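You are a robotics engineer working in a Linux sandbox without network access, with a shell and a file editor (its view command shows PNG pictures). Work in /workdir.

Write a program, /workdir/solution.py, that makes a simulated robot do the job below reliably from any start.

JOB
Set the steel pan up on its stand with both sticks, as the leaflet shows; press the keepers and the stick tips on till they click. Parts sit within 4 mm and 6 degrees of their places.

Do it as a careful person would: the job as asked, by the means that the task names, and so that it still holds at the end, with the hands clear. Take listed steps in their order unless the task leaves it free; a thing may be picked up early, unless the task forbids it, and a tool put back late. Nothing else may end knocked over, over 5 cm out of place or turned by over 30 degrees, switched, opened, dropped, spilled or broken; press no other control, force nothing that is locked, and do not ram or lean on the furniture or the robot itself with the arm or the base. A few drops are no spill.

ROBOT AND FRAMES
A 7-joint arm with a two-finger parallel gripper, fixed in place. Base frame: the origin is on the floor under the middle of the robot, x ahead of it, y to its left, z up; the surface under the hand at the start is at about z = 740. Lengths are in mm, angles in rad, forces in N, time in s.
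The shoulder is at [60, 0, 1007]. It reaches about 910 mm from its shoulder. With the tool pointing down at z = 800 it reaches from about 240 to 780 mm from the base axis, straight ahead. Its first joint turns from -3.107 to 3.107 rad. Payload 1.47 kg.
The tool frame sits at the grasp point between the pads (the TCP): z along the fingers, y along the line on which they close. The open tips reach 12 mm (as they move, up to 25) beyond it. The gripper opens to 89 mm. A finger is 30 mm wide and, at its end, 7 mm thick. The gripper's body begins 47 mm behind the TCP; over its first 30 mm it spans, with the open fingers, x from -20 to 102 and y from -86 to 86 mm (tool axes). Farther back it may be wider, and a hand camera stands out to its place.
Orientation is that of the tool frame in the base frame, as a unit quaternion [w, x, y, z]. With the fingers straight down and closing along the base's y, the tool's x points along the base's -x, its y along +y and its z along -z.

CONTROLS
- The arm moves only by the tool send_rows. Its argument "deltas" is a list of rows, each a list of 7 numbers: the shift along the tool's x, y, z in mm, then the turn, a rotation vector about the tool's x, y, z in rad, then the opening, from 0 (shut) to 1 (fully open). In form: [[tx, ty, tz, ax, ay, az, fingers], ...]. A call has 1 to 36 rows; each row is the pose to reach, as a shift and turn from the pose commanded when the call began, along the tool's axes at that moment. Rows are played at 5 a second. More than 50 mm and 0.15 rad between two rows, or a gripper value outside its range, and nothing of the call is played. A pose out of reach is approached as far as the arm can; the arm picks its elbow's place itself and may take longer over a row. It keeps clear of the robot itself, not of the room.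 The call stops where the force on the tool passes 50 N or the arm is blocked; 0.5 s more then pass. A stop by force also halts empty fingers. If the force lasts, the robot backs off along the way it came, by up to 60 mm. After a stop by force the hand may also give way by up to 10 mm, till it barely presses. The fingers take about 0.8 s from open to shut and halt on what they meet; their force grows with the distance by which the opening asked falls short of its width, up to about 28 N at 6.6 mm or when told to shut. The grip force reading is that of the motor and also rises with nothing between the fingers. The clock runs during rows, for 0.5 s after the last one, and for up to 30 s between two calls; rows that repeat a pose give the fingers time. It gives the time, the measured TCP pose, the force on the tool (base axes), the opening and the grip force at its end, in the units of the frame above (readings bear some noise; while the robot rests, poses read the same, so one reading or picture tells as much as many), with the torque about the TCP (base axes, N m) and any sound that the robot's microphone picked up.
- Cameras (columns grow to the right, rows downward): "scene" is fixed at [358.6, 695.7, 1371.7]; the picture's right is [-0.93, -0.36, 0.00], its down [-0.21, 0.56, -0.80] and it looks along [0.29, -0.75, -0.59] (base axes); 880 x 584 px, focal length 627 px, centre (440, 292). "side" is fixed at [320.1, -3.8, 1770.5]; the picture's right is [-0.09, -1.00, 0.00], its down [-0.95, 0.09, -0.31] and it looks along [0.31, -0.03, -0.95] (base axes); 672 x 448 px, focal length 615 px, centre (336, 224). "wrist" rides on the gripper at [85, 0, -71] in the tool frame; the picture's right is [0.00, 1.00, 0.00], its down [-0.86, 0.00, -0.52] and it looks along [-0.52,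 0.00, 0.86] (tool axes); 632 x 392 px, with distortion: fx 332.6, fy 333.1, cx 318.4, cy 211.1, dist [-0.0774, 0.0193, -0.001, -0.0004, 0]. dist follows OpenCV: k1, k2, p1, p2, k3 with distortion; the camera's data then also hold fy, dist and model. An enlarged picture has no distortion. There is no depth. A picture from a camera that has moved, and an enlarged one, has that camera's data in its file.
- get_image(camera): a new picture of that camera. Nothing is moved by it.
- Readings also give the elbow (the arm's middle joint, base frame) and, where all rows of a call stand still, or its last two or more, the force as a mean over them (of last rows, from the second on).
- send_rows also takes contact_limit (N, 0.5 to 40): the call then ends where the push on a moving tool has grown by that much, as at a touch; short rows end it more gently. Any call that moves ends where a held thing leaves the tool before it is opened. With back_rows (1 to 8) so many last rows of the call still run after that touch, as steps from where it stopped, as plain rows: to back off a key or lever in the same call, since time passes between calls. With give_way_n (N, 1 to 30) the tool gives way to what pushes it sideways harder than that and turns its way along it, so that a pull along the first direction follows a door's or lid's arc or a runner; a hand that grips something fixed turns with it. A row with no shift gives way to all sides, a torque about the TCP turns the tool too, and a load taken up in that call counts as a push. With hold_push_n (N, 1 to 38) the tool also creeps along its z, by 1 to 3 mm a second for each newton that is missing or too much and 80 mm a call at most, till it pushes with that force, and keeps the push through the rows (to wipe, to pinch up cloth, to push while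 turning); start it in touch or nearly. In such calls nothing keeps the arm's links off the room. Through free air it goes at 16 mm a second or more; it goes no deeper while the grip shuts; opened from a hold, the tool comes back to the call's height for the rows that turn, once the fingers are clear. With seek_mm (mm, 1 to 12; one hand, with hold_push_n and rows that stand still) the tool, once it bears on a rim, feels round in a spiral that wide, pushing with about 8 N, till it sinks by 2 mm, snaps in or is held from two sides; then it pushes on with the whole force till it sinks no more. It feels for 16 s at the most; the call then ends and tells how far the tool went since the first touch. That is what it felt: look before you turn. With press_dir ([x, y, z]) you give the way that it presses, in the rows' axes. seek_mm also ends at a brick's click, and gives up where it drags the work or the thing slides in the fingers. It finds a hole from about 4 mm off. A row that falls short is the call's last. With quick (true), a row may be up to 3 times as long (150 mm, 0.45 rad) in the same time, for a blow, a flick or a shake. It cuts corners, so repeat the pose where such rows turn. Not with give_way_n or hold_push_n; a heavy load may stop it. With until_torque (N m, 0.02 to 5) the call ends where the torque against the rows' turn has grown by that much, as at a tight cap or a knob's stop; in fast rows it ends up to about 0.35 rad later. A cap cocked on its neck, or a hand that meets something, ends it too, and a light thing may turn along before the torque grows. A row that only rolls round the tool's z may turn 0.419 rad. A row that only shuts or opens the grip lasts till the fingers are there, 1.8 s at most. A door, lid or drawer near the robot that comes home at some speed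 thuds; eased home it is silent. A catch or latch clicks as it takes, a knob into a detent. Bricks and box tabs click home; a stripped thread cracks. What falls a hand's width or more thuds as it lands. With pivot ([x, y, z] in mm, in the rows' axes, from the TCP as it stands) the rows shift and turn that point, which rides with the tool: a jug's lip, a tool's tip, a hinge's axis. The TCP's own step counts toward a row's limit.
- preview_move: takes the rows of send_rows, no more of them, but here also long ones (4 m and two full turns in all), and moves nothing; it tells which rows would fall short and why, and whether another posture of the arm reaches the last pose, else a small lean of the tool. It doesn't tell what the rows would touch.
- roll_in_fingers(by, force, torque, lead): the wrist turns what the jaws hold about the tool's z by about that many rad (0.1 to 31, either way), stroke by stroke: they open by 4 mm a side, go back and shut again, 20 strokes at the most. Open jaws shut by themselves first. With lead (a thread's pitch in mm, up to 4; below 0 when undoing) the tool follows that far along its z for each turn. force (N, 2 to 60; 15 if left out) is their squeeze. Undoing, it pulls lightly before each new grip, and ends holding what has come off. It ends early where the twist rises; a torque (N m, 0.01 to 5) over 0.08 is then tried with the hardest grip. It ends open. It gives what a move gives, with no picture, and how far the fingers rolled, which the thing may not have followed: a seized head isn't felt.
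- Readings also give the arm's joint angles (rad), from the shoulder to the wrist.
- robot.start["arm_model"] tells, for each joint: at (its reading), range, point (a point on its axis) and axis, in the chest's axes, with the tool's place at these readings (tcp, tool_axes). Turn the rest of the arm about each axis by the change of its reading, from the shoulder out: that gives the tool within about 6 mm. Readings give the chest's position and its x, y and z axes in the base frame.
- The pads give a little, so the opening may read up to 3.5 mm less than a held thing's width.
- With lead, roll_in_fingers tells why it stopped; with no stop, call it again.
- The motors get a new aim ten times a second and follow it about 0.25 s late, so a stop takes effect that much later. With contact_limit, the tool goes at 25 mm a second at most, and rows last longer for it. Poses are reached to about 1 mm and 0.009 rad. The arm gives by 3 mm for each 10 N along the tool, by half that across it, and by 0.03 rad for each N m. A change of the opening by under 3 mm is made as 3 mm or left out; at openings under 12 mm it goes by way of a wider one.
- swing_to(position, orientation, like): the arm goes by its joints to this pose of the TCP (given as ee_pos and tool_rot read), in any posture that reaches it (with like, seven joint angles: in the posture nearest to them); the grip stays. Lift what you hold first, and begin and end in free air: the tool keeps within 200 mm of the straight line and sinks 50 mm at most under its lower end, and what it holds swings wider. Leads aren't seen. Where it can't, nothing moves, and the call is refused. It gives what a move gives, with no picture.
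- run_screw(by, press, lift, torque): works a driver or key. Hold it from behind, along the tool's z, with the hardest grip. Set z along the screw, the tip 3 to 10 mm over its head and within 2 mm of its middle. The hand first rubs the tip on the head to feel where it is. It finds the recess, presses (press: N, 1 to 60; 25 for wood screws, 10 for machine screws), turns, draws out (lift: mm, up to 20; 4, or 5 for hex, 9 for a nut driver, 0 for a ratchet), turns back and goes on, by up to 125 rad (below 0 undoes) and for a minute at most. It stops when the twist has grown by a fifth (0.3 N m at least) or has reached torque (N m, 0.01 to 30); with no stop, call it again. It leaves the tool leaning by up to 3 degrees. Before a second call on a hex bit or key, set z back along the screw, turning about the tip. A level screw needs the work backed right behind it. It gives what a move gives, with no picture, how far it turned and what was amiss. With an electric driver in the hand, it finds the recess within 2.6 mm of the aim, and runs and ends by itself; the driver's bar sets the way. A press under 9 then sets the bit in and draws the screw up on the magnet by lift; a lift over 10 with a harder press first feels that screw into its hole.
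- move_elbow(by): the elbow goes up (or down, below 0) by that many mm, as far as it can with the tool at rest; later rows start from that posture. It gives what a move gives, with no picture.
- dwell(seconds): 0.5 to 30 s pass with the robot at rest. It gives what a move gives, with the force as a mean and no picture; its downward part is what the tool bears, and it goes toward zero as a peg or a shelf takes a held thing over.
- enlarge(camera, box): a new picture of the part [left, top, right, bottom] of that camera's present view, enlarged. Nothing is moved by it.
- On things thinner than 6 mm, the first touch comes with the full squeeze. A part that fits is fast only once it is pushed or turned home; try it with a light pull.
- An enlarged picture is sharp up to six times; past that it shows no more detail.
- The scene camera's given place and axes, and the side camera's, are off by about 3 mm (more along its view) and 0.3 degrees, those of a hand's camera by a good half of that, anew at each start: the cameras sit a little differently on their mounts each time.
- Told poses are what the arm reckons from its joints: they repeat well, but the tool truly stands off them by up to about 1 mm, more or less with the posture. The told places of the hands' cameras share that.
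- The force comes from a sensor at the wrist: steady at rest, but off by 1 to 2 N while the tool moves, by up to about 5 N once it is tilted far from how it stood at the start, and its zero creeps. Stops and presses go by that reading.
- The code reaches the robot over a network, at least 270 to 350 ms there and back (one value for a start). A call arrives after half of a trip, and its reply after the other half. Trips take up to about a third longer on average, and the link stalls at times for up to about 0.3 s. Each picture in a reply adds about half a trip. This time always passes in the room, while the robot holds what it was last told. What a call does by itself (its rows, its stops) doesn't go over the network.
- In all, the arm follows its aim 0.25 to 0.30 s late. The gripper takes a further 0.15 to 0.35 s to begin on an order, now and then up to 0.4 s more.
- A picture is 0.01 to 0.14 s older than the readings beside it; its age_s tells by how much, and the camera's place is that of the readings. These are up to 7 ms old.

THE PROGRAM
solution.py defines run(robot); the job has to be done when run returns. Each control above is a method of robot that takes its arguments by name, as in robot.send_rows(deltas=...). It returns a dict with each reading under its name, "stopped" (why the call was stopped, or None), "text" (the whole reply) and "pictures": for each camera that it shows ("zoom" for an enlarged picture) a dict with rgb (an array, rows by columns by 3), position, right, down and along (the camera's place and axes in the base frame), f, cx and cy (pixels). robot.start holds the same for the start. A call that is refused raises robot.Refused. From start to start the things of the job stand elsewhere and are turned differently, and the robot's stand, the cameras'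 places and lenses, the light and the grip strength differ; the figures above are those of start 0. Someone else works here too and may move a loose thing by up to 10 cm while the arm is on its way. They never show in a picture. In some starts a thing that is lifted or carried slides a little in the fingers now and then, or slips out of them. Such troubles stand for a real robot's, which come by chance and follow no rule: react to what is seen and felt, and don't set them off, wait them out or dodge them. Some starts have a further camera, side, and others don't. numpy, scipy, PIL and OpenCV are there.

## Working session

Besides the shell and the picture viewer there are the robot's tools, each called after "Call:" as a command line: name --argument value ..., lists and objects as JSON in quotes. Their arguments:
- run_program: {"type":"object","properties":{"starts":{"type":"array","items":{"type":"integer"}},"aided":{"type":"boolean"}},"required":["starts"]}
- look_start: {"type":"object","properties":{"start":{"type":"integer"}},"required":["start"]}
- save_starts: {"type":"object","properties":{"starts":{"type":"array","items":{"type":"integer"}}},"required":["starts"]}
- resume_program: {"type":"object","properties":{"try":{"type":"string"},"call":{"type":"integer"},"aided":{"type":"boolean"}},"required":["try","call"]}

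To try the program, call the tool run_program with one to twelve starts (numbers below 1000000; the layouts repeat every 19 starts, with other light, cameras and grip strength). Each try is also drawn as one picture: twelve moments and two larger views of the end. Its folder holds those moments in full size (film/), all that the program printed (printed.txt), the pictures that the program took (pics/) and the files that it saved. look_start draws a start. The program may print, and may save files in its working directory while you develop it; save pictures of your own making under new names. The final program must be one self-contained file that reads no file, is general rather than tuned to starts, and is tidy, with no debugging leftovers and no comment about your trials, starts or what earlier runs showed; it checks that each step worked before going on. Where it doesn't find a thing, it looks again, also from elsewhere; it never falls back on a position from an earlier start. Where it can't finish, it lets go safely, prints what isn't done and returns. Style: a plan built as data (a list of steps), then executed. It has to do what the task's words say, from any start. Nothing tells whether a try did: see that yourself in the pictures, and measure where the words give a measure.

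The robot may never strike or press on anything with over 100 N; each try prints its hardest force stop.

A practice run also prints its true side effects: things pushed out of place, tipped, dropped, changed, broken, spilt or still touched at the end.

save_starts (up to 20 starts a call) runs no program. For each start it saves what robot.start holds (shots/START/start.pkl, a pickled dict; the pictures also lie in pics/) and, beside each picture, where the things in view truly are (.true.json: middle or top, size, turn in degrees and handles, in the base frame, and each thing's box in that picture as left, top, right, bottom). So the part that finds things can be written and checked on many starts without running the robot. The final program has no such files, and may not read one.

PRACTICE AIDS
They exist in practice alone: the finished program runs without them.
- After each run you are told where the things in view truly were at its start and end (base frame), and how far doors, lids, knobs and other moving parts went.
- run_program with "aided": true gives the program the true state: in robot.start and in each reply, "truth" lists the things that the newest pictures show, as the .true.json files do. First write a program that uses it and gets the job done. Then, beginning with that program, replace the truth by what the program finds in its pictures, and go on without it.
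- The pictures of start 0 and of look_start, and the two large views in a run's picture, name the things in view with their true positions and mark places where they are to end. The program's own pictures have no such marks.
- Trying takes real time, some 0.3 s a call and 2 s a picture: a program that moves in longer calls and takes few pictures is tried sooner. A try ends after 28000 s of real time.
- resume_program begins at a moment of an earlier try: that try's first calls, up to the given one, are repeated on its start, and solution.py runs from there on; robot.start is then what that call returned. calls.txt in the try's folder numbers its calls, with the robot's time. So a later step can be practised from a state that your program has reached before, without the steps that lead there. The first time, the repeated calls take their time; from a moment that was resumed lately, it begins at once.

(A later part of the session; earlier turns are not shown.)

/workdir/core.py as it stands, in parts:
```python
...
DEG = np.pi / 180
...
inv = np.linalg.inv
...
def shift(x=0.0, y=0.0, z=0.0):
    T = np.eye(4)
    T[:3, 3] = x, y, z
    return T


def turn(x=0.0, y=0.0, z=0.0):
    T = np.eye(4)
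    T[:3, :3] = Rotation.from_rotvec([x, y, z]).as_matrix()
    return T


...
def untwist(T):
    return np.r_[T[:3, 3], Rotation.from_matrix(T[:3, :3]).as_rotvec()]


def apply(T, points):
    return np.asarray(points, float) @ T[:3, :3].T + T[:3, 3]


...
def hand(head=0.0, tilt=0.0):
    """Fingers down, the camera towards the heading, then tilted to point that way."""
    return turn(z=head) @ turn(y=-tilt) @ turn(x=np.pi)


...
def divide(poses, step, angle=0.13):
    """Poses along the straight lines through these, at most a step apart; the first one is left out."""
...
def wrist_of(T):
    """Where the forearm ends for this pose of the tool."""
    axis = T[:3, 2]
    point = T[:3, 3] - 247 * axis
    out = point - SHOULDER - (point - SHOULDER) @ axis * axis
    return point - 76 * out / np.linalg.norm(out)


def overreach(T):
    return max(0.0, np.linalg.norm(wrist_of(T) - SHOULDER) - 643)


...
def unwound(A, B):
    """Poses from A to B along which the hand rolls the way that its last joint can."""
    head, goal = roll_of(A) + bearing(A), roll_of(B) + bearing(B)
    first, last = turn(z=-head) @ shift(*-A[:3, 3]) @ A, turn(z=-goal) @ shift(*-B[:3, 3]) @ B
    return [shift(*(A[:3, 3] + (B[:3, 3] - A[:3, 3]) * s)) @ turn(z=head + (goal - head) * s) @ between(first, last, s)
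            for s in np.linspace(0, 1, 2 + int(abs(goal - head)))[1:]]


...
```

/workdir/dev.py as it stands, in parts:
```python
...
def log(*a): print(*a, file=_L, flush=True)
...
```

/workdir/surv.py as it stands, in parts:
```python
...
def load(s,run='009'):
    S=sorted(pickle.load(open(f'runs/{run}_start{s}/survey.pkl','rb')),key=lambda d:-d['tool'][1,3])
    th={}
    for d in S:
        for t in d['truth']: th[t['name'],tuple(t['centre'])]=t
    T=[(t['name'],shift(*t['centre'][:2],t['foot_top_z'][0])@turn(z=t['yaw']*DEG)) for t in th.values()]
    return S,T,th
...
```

```bash
cd /workdir && c() { sed -E 's/ M \[[^]]*\]//; s/ +/ /g; s/the commanded pose.*//' | grep -v "^ err" | cut -c1-${1:-150}; }; echo "== 6"; grep -n "" runs/020_start6/log.txt | sed -n '14,110p' | cut -d: -f2- | c 140
```

```text
== 6
 route [[570, 280, 1080]] gap 30
 mv 14s [569.8, 280.9, 1080.0] F [0.8, -0.8, 0.4] w 88.8 0.1 j [0.4 0. 0.2] 
 chose at [708. 355. 906.] roll -34 tilt 14 over 0.0
PICK cpu 5
 route [[686, 356, 996]] gap 30
 mv 21s [685.5, 356.0, 997.9] F [0.0, -0.6, 0.6] w 34.0 0.0 j [0.5 0.8 0.2] 
 see [6] fork post OK [ 0.1 0.1 -0. ] [-0.1 -0.1 0.1] sup 0.88 col 0.94 at [708.6 354.2 752.1]
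 mv 24s [696.3, 355.8, 952.6] F [0.4, -0.3, 0.3] w 34.0 0.0 j [0.5 0.9 0.2] 
 see [7] fork post OK [ 0. 0.4 -0. ] [ 0.2 0.1 -0.1] sup 0.91 col 0.94 at [709. 354.1 752. ]
 mv 29s [707.8, 355.6, 905.6] F [0.3, -0.2, 0.3] w 34.0 0.1 j [0.5 0.9 0.2] 
 mv 31s [707.8, 355.4, 905.8] F [0.5, -0.3, 0.2] w 16.0 27.8 j [0.5 0.9 0.2] 
 mv 33s [708.2, 355.6, 943.5] F [0.5, -0.1, -0.5] w 16.0 28.0 j [0.5 0.9 0.2] 
STATE 17 insert
INSERT right fork post cpu 5
 route [[648, 319, 944], [629, -140, 964]] gap 17
 mv 38s [632.0, -88.8, 962.6] F [0.4, -0.4, -0.2] w 0.0 22.6 j [-0.2 0.2 0.1] stopped in row 20: the held thing left the tool; 
 TROUBLE in insert the fork post has left the fingers
 TROUBLE in perform the fork post has left the fingers
STATE 18 recover
RECOVER cpu 5
 mv 40s [631.8, -89.2, 962.5] F [0.2, -0.5, 0.0] w 8.0 0.0 j [-0.2 0.2 0.1] 
 mv 43s [617.4, -91.8, 1020.5] F [0.4, -0.8, 0.3] w 8.0 0.2 j [-0.2 0.1 0.1] 
LOOK_AROUND fork post cpu 5
 route [[570, -280, 1080]] gap 30
 mv 45s [569.9, -280.2, 1079.8] F [0.7, -0.9, 0.4] w 88.8 0.1 j [-0.5 0. -0.1] 
 route [[570, 0, 1080]] gap 30
 mv 48s [569.9, -0.3, 1080.0] F [0.8, -1.0, 0.4] w 88.8 0.1 j [-0.2 -0.3 0.2] 
 route [[570, 280, 1080]] gap 30
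 mv 51s [570.0, 280.5, 1080.7] F [1.4, -1.7, 0.4] w 88.8 0.0 j [-0.1 0. 0.7] 
STATE 26 perform
PERFORM right fork post cpu 8
 chose at [709. 414. 905.] roll -40 tilt 28 over 0.0
PICK cpu 8
 route [[666, 416, 988]] gap 30
 mv 58s [666.8, 414.5, 989.0] F [1.1, -0.9, 0.8] w 34.0 0.1 j [0.3 0.8 0.6] 
 see [11] fork post OK [-0.3 0.2 0. ] [-0. -0.4 -0.1] sup 1.00 col 0.98 at [712.1 413.5 752.1]
 mv 60s [687.8, 416.7, 948.2] F [1.2, -1.1, 0.2] w 34.0 0.0 j [0.4 0.9 0.6] 
 see [12] fork post OK [-0.1 0.2 -0. ] [-0. 0.1 0.1] sup 0.96 col 0.82 at [712.4 413.6 752.1]
 mv 65s [709.4, 414.8, 905.0] F [1.0, -0.6, 0.7] w 34.0 0.0 j [0.4 1. 0.5] 
 mv 67s [709.3, 414.9, 905.3] F [0.9, -0.8, 0.6] w 16.0 27.3 j [0.4 1. 0.5] 
 mv 69s [709.4, 415.7, 944.0] F [1.0, -0.9, 0.0] w 16.0 27.5 j [0.4 0.9 0.5] 
STATE 33 insert
INSERT right fork post cpu 8
 route [[654, 372, 943], [628, -141, 963]] gap 17
 mv 75s [626.5, -140.9, 965.1] F [1.3, -1.6, 2.0] w 16.0 27.6 j [-1.1 0.2 0.9] 
 see [13] fork post OK [-0.3 3. -1.6] [ 0.9 -0. -0.1] sup 0.86 col 0.99 at [ 632.4 -140.2 810.2]
 see [13] plinth OK [-0.8 -0.3 -0.2] [ 0. -0.1 0. ] sup 0.91 col 0.77 at [604.8 -30.6 740. ]
 mv 77s [628.5, -140.1, 964.8] F [1.2, -0.5, 10.9] w 16.0 28.0 j [-1.1 0.2 0.9] 
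 see [14] fork post OK [ 0. 2.9 -1.5] [ 1. -0.2 -0.1] sup 0.88 col 0.98 at [ 632.2 -140.1 809.9]
 see [14] plinth OK [ 0.3 0.1 -0.3] [ 0. -0.1 -0. ] sup 0.91 col 0.76 at [605. -30.9 740. ]
 mv 80s [627.6, -139.6, 964.7] F [1.4, -0.7, 1.2] w 16.0 28.0 j [-1.1 0.2 0.9] stopped in row 6: touch 
 SHORT 49.8
 mv 81s [628.1, -142.4, 964.9] F [0.3, 0.9, 12.4] w 16.0 27.8 j [-1.1 0.2 0.9] 
 see [15] fork post OK [ 0.2 1.6 -1.7] [0.3 0. 0.3] sup 0.87 col 0.99 at [ 629.7 -141.1 809.9]
 see [15] plinth OK [-0. -0. -0.1] [ 0. -0. 0.] sup 0.90 col 0.77 at [604.9 -30.8 740. ]
 mv 83s [627.6, -142.1, 964.8] F [-0.1, 0.1, 12.6] w 16.0 27.5 j [-1.1 0.2 0.9] 
 see [16] fork post OK [-0. 1.5 -1.8] [ 0.3 -0.1 -0.1] sup 0.87 col 0.98 at [ 630. -141.1 809.7]
 see [16] plinth OK [-0.1 0.1 -0.2] [ 0. -0. 0.] sup 0.91 col 0.77 at [605. -30.7 740. ]
 mv 86s [630.5, -142.3, 964.3] F [0.9, -0.9, 0.8] w 16.0 28.3 j [-1.1 0.2 0.9] stopped in row 10: touch 
 SHORT 49.2
 mv 88s [630.2, -141.2, 963.9] F [2.0, -1.1, 9.4] w 16.0 28.0 j [-1.1 0.2 0.9] 
 see [17] fork post OK [ 0.1 -2.1 -1.4] [-1.1 0. 0.2] sup 0.72 col 0.99 at [ 632.4 -141.5 809.2]
 see [17] plinth OK [ 0.2 -0.1 -0.1] [-0. -0. 0.] sup 0.91 col 0.78 at [604.9 -30.9 740. ]
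 mv 89s [628.2, -141.6, 964.1] F [-0.3, -1.0, 12.1] w 16.0 28.0 j [-1.1 0.2 0.9] 
 see [18] fork post OK [-0.2 -4.3 -0.9] [-2.1 -0. -0.2] sup 0.77 col 0.99 at [ 630.2 -141.8 809.9]
 see [18] plinth OK [-0.4 -0. -0.1] [-0. -0. -0.] sup 0.89 col 0.77 at [604.8 -30.5 740. ]
 mv 91s [627.3, -142.0, 963.8] F [-1.3, -1.4, 12.8] w 16.0 27.8 j [-1.2 0.2 0.9] 
 see [19] fork post OK [-0.1 -5.7 -0.5] [-2.8 -0.1 -0.1] sup 0.86 col 0.99 at [ 630.7 -142. 810. ]
 see [19] fork post OK [-0.1 -0.1 -0.3] [-0. 0. -0.2] sup 0.83 col 0.99 at [ 630.6 -141.9 809.7]
 see [19] plinth OK [-0. 0.2 -0.1] [-0. -0. 0.] sup 0.90 col 0.78 at [604.9 -30.4 740. ]
 mv 93s [628.0, -142.3, 963.6] F [-1.1, -0.8, 12.8] w 16.0 28.3 j [-1.2 0.2 0.9] 
 see [20] fork post OK [ 0.2 -1.5 -0.3] [-0.3 -0. -0. ] sup 0.80 col 0.99 at [ 630.7 -142.3 809.2]
 see [20] plinth OK [ 0.4 -0.1 -0.2] [-0. -0.1 -0. ] sup 0.89 col 0.78 at [604.9 -30.9 740. ]
```

View /workdir/runs/020_start6/film.png

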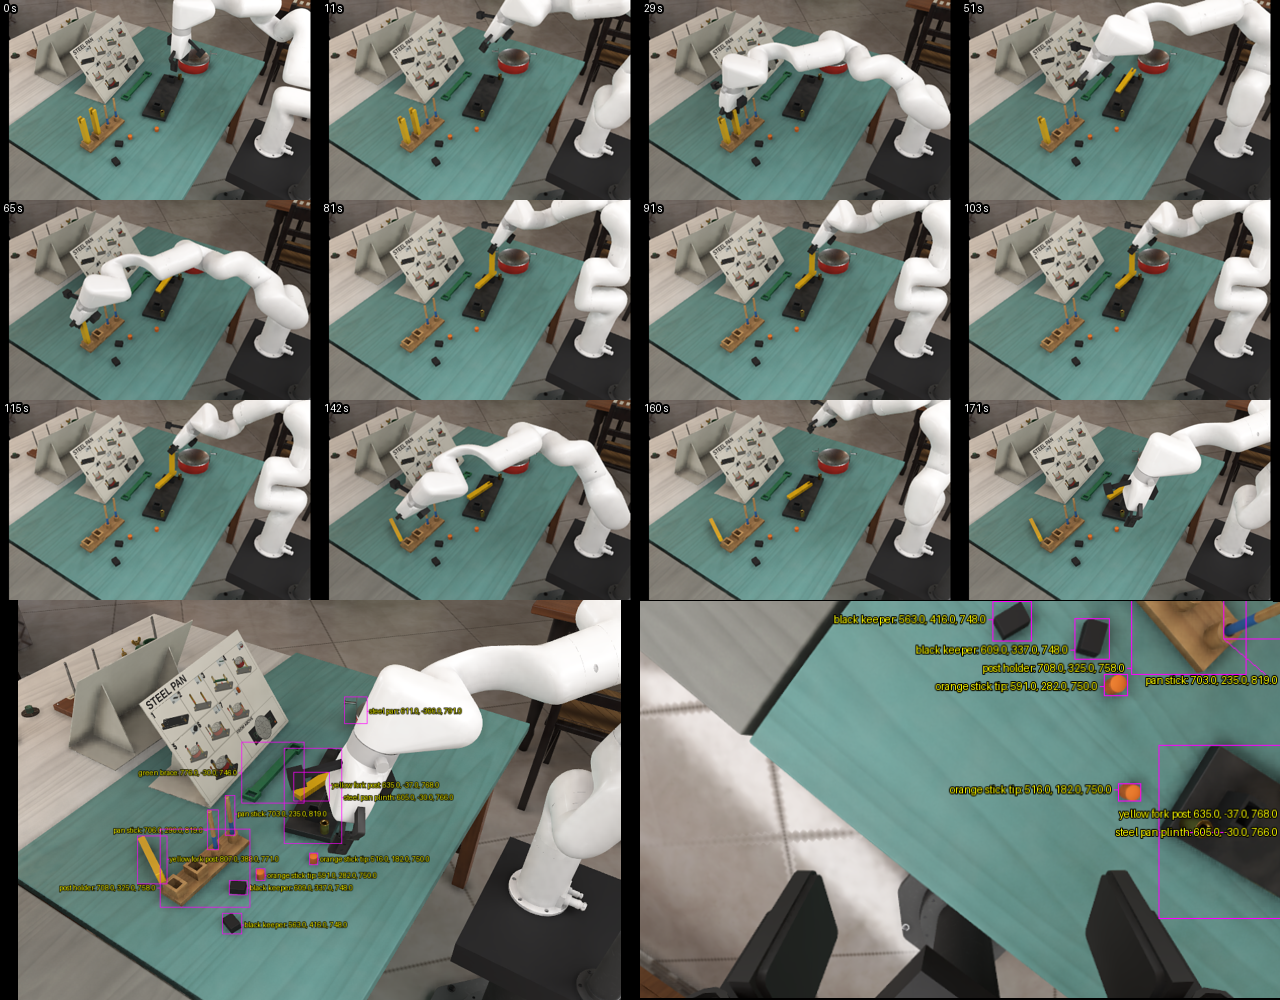

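```bash
cd /workdir && cat > cl.sh <<'EOF'
#!/bin/bash
# cl.sh run pattern before after [width]: log excerpt
grep -v "^  err" /workdir/runs/$1/log.txt | grep -m${6:-1} -B$3 -A$4 -E "$2" | sed -E 's/ M \[[^]]*\]//; s/ +/ /g; s/; the commanded pose[^[]*//; s/ j \[[^]]*\]//' | cut -c1-${5:-150}
EOF
chmod +x cl.sh; ./cl.sh 020_start14 "left the tool" 5 1; echo; ./cl.sh 020_start3 "brace has left" 6 0; echo;  ./cl.sh 020_start17 "show in the hand" 8 6; echo; ./cl.sh 020_start18 "sit in its" 14 0; echo; ./cl.sh 020_start12 "closed to" 8 0; echo;  ./cl.sh 020_start13 "plinth is not" 6 0; echo; ./cl.sh 012_start2 "left the tool" 4 0;  ./cl.sh 016_start3 "left the tool" 4 0; for s in 3 5 6 7 11 12 13 14 15 16 17 18; do echo "$s: $(grep SHORT runs/020_start$s/log.txt | awk '{printf " %.0f",$2}')"; done
```

```text
 mv 34s [706.0, 332.4, 905.4] F [0.0, -0.2, 0.2] w 16.0 27.6 
 mv 36s [706.6, 332.0, 943.5] F [0.4, -0.1, -0.8] w 16.0 27.5 
STATE 17 insert
INSERT right fork post cpu 5
 route [[646, 297, 982], [573, -139, 982], [573, -139, 962]] gap 18
 mv 39s [617.8, 137.4, 982.8] F [0.2, 0.0, -0.4] w 0.0 22.7 stopped in row 11: the held thing left the tool
 TROUBLE in insert the fork post has left the fingers

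 see [16] brace OK [-1. -0.5 0. ] [-0. -0. 0.2] sup 0.98 col 0.98 at [745. -66.6 739.6]
 mv 95s [747.2, -79.1, 795.5] F [0.3, -0.8, -0.4] w 42.2 0.1 
 see [17] brace OK [-0.3 0. -0.1] [-0. -0. -0.] sup 0.90 col 0.98 at [744.9 -66.3 739.5]
 mv 99s [750.0, -91.5, 771.4] F [0.1, -0.5, -0.2] w 41.9 0.0 
 mv 101s [750.1, -91.1, 770.5] F [-0.2, -0.3, -0.3] w 24.0 27.7 
 mv 102s [750.1, -90.7, 798.9] F [-0.1, -0.4, -0.3] w 0.0 22.5 stopped in row 6: the held thing left the tool
 TROUBLE in pick the brace has left the fingers

INSERT left stick cpu 12
 route [[601, 99, 933]] gap 12
 mv 311s [600.7, 99.2, 932.4] F [-0.3, -0.1, -0.3] w 9.9 27.8 
 see [47] stick OK [ 0. 0.1 -0.1] [-0. -0.1 -0. ] sup 1.00 col 0.50 at [601. 99. 807.3]
 see [47] plinth OK [ 0.6 -0.7 -0.1] [-0. -0. -0.1] sup 0.95 col 0.87 at [634.4 -51.4 740. ]
 mv 313s [601.9, 97.7, 924.5] F [-0.1, -0.2, 0.1] w 9.9 27.3 
 see [48] stick NO [-1.2 0.2 -0. ] [ 0.1 0.5 -0. ] sup 0.94 col 0.33 at [602.4 97.6 799.6]
 see [48] stick NO [-1.7 0.4 -0.9] [ 0.3 0.7 -0. ] sup 0.94 col 0.33 at [602.4 97.6 799.6]
 TROUBLE in insert the stick doesn't show in the hand
 TROUBLE in perform the stick doesn't show in the hand
STATE 140 recover
RECOVER cpu 12
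PUT_BACK cpu 12
 route [[710, 247, 915]] gap 9
 mv 316s [709.6, 246.7, 914.8] F [0.0, -0.2, -0.1] w 9.9 27.9 

 mv 400s [531.7, 101.5, 918.4] F [-0.3, 0.0, 2.8] w 18.8 24.9 
 mv 403s [533.6, 101.9, 909.2] F [-1.1, 0.4, 0.0] w 18.8 24.3 stopped in row 12: touch 
 SHORT 1.5
 mv 404s [534.2, 102.3, 910.2] F [-0.2, 0.0, 0.4] w 27.2 0.0 
 mv 408s [534.5, 101.1, 970.0] F [-0.6, 0.0, 0.2] w 27.2 0.0 
CHECK left stick tip cpu 14
 see [59] plinth OK [ 0.3 -0.1 -0.2] [ 0. -0. -0.] sup 0.97 col 0.93 at [576.5 -42.9 740. ]
 see [59] stick tip NO [-0.2 0.9 0.5] [-0.1 -0. -0. ] sup 0.21 col -1.00 at [529.9 102.7 878.7]
 mv 410s [508.9, 95.7, 1019.7] F [-0.7, 0.5, -0.3] w 27.2 0.1 
 see [60] plinth OK [-0.3 0.1 -0.1] [-0. -0. -0.] sup 0.99 col 0.71 at [576.6 -42.6 740. ]
 see [60] stick tip NO [ 0.2 0.4 -0.3] [-0. 0. 0.] sup 0.21 col -1.00 at [530.1 103. 878.7]
 mv 411s [484.5, 91.3, 1069.4] F [-0.5, 0.3, -0.4] w 27.2 0.1 
 see [61] plinth OK [-0.1 0.2 -0. ] [ 0. -0. 0.1] sup 1.00 col 0.62 at [576.8 -42.5 740. ]
 see [61] stick tip NO [0.1 0.3 0.3] [-0. 0. 0.] sup 0.25 col -1.00 at [530.1 103. 878.7]
 TROUBLE in check the left stick tip doesn't sit in its place

PICK cpu 13
 route [[543, 181, 944], [609, 205, 841]] gap 24
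 mv 333s [608.2, 205.3, 842.2] F [0.0, 0.0, -0.1] w 36.9 0.1 
 see [50] stick tip OK [-0.1 -0.6 0. ] [-0. 0. 0.] sup 1.00 col 0.94 at [608.6 204.7 740. ]
 mv 335s [608.6, 204.5, 796.2] F [0.0, 0.0, -0.1] w 36.9 0.1 
 see [51] stick tip OK [ 0.3 -0.2 -0.1] [ 0. 0. -0.] sup 1.00 col 0.94 at [608.9 204.6 740. ]
 mv 338s [608.2, 204.7, 768.0] F [-0.1, 0.2, 0.1] w 36.9 0.0 
 mv 341s [608.5, 204.8, 768.5] F [-0.1, 0.2, -0.1] w 21.7 1.4 stopped in row 2: the held thing left the tool
 TROUBLE in pick the fingers closed to 21.7 mm on the stick tip

 see [30] keeper OK [ 0.6 0.3 -0.6] [ 0. -2.2 0. ] sup 0.96 col 0.99 at [ 550.8 -167.6 936.4]
 see [30] plinth OK [-0.2 -0.1 -0.1] [ 0. 0. -0.] sup 0.98 col 0.46 at [587.5 -60.4 740. ]
 see [30] fork post OK [-0. -0. -0.2] [ 0.1 -0.1 -0.1] sup 1.00 col 0.89 at [ 550.8 -166.2 759.8]
 mv 194s [551.4, -165.7, 964.5] F [0.5, -0.4, -0.5] w 32.9 27.1 
 see [31] keeper OK [ 0.8 0.2 -0.9] [ 0. -2.3 -0. ] sup 1.00 col 0.99 at [ 551. -165.9 936.1]
 see [31] plinth NO [ 0.2 0.1 -0.1] [0. 0. 0.] sup 1.00 col 0.38 at [587.5 -60.4 740. ]
 TROUBLE in insert the plinth is not where it was

 mv 153s [582.3, -293.8, 867.1] F [0.5, 0.3, -5.0] w 3.2 25.0 
STATE 66 insert
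INSERT pan cpu 9
 route [[521, -260, 1054], [537, -187, 1054], [552, -115, 1054], [552, -115, 954]] gap 8
 mv 155s [553.0, -277.1, 960.5] F [0.6, 0.9, 0.0] w 0.0 22.2 stopped in row 5: the held thing left the tool
3:  0 -1 -1 -1 -2 0 -1 28 1 15 4 14 8 18 18 19 23 23 10 2
5:  -2 -2 -2 0 0 -0 -0 0 10 3 12 4
6:  50 49 47 49 48 48
7:  -2 -2 -2 -0 -0 -0 -1 -1 10 3 11 3
11:  -2 27 -2 -2 -1 -0 0 -1 -1 11 3 9 3
12:  -0 -2 -2 0 -1 0 -1 -1 11 3 9 3
13:  -1 -1 -1 0 10 9 10 -0 -0 -0 -0 10 -1 10 0
14:  -2
15:  -1 -2 -2 0 1 1 -1 -1 11 4 11 4
16:  1 28 -0 -1 1 0 -0 -2 0 9 2 9 3
17:  -1 -0 -1 2 -0 -0 -0
18:  -1 -1 -0 1 1 0 -0 0 10 2 11 2
```

```bash
cd /workdir && cat > t_ik.py <<'EOF'
import pickle, numpy as np
from core import *
d = pickle.load(open('shots/0/start.pkl','rb')); m = d['arm_model']
np.set_printoptions(precision=2, suppress=True, linewidth=200)
print({k: (v if k != 'joints' else None) for k, v in m.items()} if isinstance(m, dict) else m)
J = m['joints'] if 'joints' in m else None
for j in J: print(j)
EOF
python3 t_ik.py; grep -h -o " j \[[^]]*\]" runs/020_start*/log.txt | tr -d 'j[]' | awk '{a=($3<0?-$3:$3); if(a>m)m=a; if(a>1.3)n++} END{print m, n, NR}'
```

```text
{'at': [-0.6805, 0.0288, -0.05707, 1.76802, 0.00227, 1.34425, 2.40332], 'range': [[-3.05433, 3.05433], [-2.02458, 2.05949], [-3.05433, 3.05433], [-0.05236, 3.15905], [-3.05433, 3.05433], [-1.65806, 3.10669], [-3.05433, 3.05433]], 'point': [[60.0, 0.0, 0.0], [60.0, 0.0, 0.0], [66.6, -5.3, 292.9], [105.4, -40.6, 291.4], [365.3, -276.8, 290.2], [365.3, -276.8, 290.2], [421.6, -327.9, 193.2]], 'axis': [[0.0, 0.0, 1.0], [0.6292, 0.7772, 0.0], [0.0224, -0.0181, 0.9996], [0.6725, 0.7401, -0.0016], [0.721, -0.6557, -0.224], [0.6729, 0.7397, 0.0006], [0.0008, 0.0001, -1.0]], 'slides': [False, False, False, False, False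, False, False], 'tcp': [421.7, -327.9, 43.4], 'tool_axes': [[-1.0, -0.0002, -0.0008], [-0.0002, 1.0, 0.0001], [0.0008, 0.0001, -1.0]]}
1.6 1 1517Traceback (most recent call last):
  File "/workdir/t_ik.py", line 7, in <module>
    for j in J: print(j)
             ^
TypeError: 'NoneType' object is not iterable
```

```bash
cd /workdir && cat > t_ik.py <<'EOF'
import pickle, numpy as np
from core import *
m = pickle.load(open('shots/0/start.pkl','rb'))['arm_model']
np.set_printoptions(precision=2, suppress=True, linewidth=200)
at, P, A, rng = map(np.array, (m['at'], m['point'], m['axis'], m['range'])); P = P + [0, 0, 1007]
T0 = shift(*np.array(m['tcp']) + [0, 0, 1007]); T0[:3, :3] = np.array(m['tool_axes']).T
def fk(q):
    T = np.eye(4); J = []
    for p, a, d in zip(P, A, q - at):
        J.append((apply(T, p), T[:3, :3] @ a)); T = T @ shift(*p) @ turn(*a * d) @ shift(*-p)
    T = T @ T0
    return T, np.array([np.r_[np.cross(a, T[:3, 3] - p) / 300, a] for p, a in J]).T, J
def ik(G, q):
    T, _, _ = fk(q)
    for g in divide([T, *unwound(T, G)], 25, 0.1) + [G] * 4:
        T, J, _ = fk(q); e = np.r_[(g[:3, 3] - T[:3, 3]) / 300, Rotation.from_matrix(g[:3, :3] @ T[:3, :3].T).as_rotvec()]
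        Ji = J.T @ inv(J @ J.T + 1e-4 * np.eye(6)); n = np.zeros(7); n[2] = -0.1 * q[2]
        q = np.clip(q + Ji @ e + (np.eye(7) - Ji @ J) @ n, rng[:, 0], rng[:, 1])
    T, _, J = fk(q); return q, np.linalg.norm(untwist(inv(T) @ G) * [1, 1, 1, 100, 100, 100]), J
if __name__ == '__main__':
  for z in (770, 900):
    for r in (420, 500, 600, 700, 800):
        for name, head, tilt in (('out', 0, 35), ('out', 0, 55), ('in', 0, -35), ('in', 0, -55), ('side', 90, 55), ('side', 90, -35), ('diag', 45, 55), ('diag', 135, 55)):
            G = shift(r, 0, z) @ hand(head * DEG, tilt * DEG)
            q, e, J = ik(G, np.array([0, 0.2, 0, 1.3, 0, 1.1, 0.]))
            print(z, r, name, head, tilt, 'err %.0f over %.0f' % (e, overreach(G)), q.round(1), 'wrist', J[5][0].round(), 'model', wrist_of(G).round()) if z == 770 or r == 600 else 0
EOF
python3 t_ik.py
```

```text
770 420 out 0 35 err 0 over 0 [ 0.   0.2 -0.   3.  -0.  -0.7  0. ] wrist [216.  -0. 929.] model [216.   0. 929.]
770 420 out 0 55 err 0 over 0 [ 0.   0.8 -0.   3.  -0.  -1.6  0. ] wrist [174.  -0. 849.] model [174.  -0. 849.]
770 420 in 0 -35 err 0 over 0 [ 0.   0.5 -0.   2.1 -0.   1.2  0. ] wrist [ 499.   -0. 1016.] model [ 499.    0. 1016.]
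770 420 in 0 -55 err 0 over 0 [ 0.   0.8  0.   1.7 -0.   1.7  0. ] wrist [579.  -0. 974.] model [579.   0. 974.]
770 420 side 90 55 err 0 over 0 [-0.3  0.4 -0.2  2.3  1.   1.2 -2.8] wrist [ 393. -161.  970.] model [ 353. -182.  941.]
770 420 side 90 -35 err 0 over 0 [ 0.2  0.2  0.1  2.5 -0.9  0.8 -0.6] wrist [ 378.   90. 1008.] model [349. 120. 988.]
770 420 diag 45 55 err 0 over 0 [-0.1  0.2 -0.3  2.8  1.8  0.9 -2.9] wrist [291. -98. 971.] model [230. -85. 923.]
770 420 diag 135 55 err 0 over 0 [-0.3  0.6 -0.   1.9  0.4  1.5 -2.9] wrist [ 519. -128.  971.] model [ 506. -151.  962.]
770 500 out 0 35 err 0 over 0 [-0.   0.3  0.   2.8  0.  -0.6 -0. ] wrist [296.   0. 929.] model [296.   0. 929.]
770 500 out 0 55 err 0 over 0 [ 0.   0.7 -0.   2.8 -0.  -1.3  0. ] wrist [254.  -0. 849.] model [254.  -0. 849.]
770 500 in 0 -35 err 0 over 0 [ 0.   0.7  0.   1.7 -0.   1.4  0. ] wrist [ 579.   -0. 1016.] model [ 579.    0. 1016.]
770 500 in 0 -55 err 0 over 0 [ 0.   1.   0.   1.2 -0.   1.9  0. ] wrist [659.  -0. 974.] model [659.   0. 974.]
770 500 side 90 55 err 0 over 0 [-0.3  0.6 -0.1  2.1  1.   1.2 -2.7] wrist [ 464. -164.  966.] model [ 430. -185.  937.]
770 500 side 90 -35 err 0 over 0 [ 0.2  0.4  0.   2.2 -0.8  0.9 -0.7] wrist [ 451.   94. 1006.] model [427. 123. 985.]
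770 500 diag 45 55 err 0 over 0 [-0.1  0.3 -0.2  2.5  1.8  0.9 -2.7] wrist [365. -94. 969.] model [305. -88. 915.]
770 500 diag 135 55 err 0 over 0 [-0.3  0.9  0.   1.5  0.4  1.6 -2.8] wrist [ 594. -135.  969.] model [ 585. -154.  959.]
770 600 out 0 35 err 0 over 0 [-0.   0.5  0.   2.4  0.  -0.4 -0. ] wrist [396.  -0. 929.] model [396.   0. 929.]
770 600 out 0 55 err 0 over 0 [-0.   0.7  0.   2.5  0.  -1.  -0. ] wrist [354.   0. 849.] model [354.  -0. 849.]
770 600 in 0 -35 err 0 over 0 [ 0.   1.   0.   1.  -0.   1.7  0. ] wrist [ 679.   -0. 1016.] model [ 679.    0. 1016.]
770 600 in 0 -55 err 189 over 57 [-0.   0.6  0.   1.6  0.   1.9  0. ] wrist [ 591.    0. 1062.] model [759.   0. 974.]
770 600 side 90 55 err 0 over 0 [-0.4  0.8  0.   1.7  0.9  1.3 -2.5] wrist [ 552. -168.  960.] model [ 528. -188.  933.]
770 600 side 90 -35 err 0 over 0 [ 0.2  0.6 -0.   1.8 -0.7  1.  -0.9] wrist [ 542.  101. 1001.] model [526. 126. 983.]
770 600 diag 45 55 err 0 over 0 [-0.2  0.5  0.   2.2  1.8  0.8 -2.6] wrist [455. -89. 965.] model [401. -91. 908.]
770 600 diag 135 55 err 0 over 2 [-0.3  1.4  0.1  0.6  0.4  2.  -2.5] wrist [ 687. -148.  963.] model [ 684. -157.  957.]
770 700 out 0 35 err 0 over 0 [-0.   0.7  0.   2.   0.  -0.2 -0. ] wrist [496.  -0. 929.] model [496.   0. 929.]
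770 700 out 0 55 err 0 over 0 [-0.   0.8  0.   2.1  0.  -0.8 -0. ] wrist [454.  -0. 849.] model [454.  -0. 849.]
770 700 in 0 -35 err 85 over 76 [-0.   1.2  0.   0.6 -0.   1.9  0. ] wrist [ 703.   -0. 1054.] model [ 779.    0. 1016.]
770 700 in 0 -55 err 582 over 156 [-0.  -0.1  0.   2.9  0.   1.3  0. ] wrist [ 278.   -0. 1017.] model [859.   0. 974.]
770 700 side 90 55 err 0 over 0 [-0.4  1.1  0.1  1.1  0.8  1.4 -2.2] wrist [ 639. -176.  949.] model [ 627. -190.  930.]
770 700 side 90 -35 err 0 over 0 [ 0.2  0.9 -0.   1.3 -0.6  1.1 -1. ] wrist [634. 110. 994.] model [626. 129. 981.]
770 700 diag 45 55 err 0 over 0 [-0.3  0.7  0.2  1.8  1.6  0.6 -2.4] wrist [543. -84. 957.] model [499. -94. 903.]
770 700 diag 135 55 err 847 over 99 [-3.1  0.5  3.1  3.2  3.1 -1.7 -3.1] wrist [ 194.    1. 1016.] model [ 783. -159.  956.]
770 800 out 0 35 err 0 over 0 [-0.   0.9  0.   1.6  0.   0.1 -0. ] wrist [596.  -0. 929.] model [596.   0. 929.]
770 800 out 0 55 err 0 over 0 [-0.   1.   0.   1.7  0.  -0.5 -0. ] wrist [554.  -0. 849.] model [554.   0. 849.]
770 800 in 0 -35 err 524 over 176 [ 0.   2.1 -0.2  0.4  3.1 -1.7  3.1] wrist [576. -15. 614.] model [ 879.    0. 1016.]
770 800 in 0 -55 err 1048 over 256 [-1.9  2.1 -3.1  3.2 -1.9 -1.7  2.2] wrist [  45.   -9. 1140.] model [959.   0. 974.]
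770 800 side 90 55 err 66 over 55 [-0.4  1.3  0.3  0.8  0.6  1.4 -2. ] wrist [ 670. -173.  953.] model [ 726. -191.  927.]
770 800 side 90 -35 err 44 over 35 [ 0.3  1.2 -0.4  0.8 -0.2  1.3 -1.3] wrist [684. 122. 983.] model [725. 130. 980.]
770 800 diag 45 55 err 0 over 0 [-0.4  1.   0.4  1.4  1.2  0.5 -2. ] wrist [623. -81. 939.] model [598. -97. 899.]
770 800 diag 135 55 err 395 over 197 [-3.1 -2.   2.4  0.6  3.   3.1 -3.1] wrist [573. -73. 621.] model [ 883. -161.  954.]
900 600 out 0 35 err 0 over 0 [ 0.   0.1  0.   2.4  0.  -0.  -0. ] wrist [ 396.   -0. 1059.] model [ 396.    0. 1059.]
900 600 out 0 55 err 0 over 0 [ 0.   0.2 -0.   2.6 -0.  -0.6  0. ] wrist [354.  -0. 979.] model [354.   0. 979.]
900 600 in 0 -35 err 0 over 0 [ 0.   0.9  0.   0.8 -0.   2.  -0. ] wrist [ 679.   -0. 1146.] model [ 679.    0. 1146.]
900 600 in 0 -55 err 62 over 62 [-0.   1.4  0.   0.1 -0.   2.6  0. ] wrist [ 698.   -0. 1093.] model [ 759.    0. 1104.]
900 600 side 90 55 err 0 over 0 [-0.4  0.5  0.   1.7  0.9  1.4 -2.3] wrist [ 543. -173. 1083.] model [ 525. -195. 1052.]
900 600 side 90 -35 err 0 over 0 [ 0.2  0.4  0.   1.8 -0.7  1.2 -1. ] wrist [ 535.  109. 1125.] model [ 524.  135. 1107.]
900 600 diag 45 55 err 0 over 0 [-0.2  0.2 -0.1  2.3  1.5  0.8 -2.2] wrist [ 433.  -82. 1079.] model [ 396. -102. 1021.]
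900 600 diag 135 55 err 0 over 5 [-0.3  1.2  0.1  0.5  0.5  2.2 -2.4] wrist [ 684. -156. 1088.] model [ 682. -166. 1081.]
```

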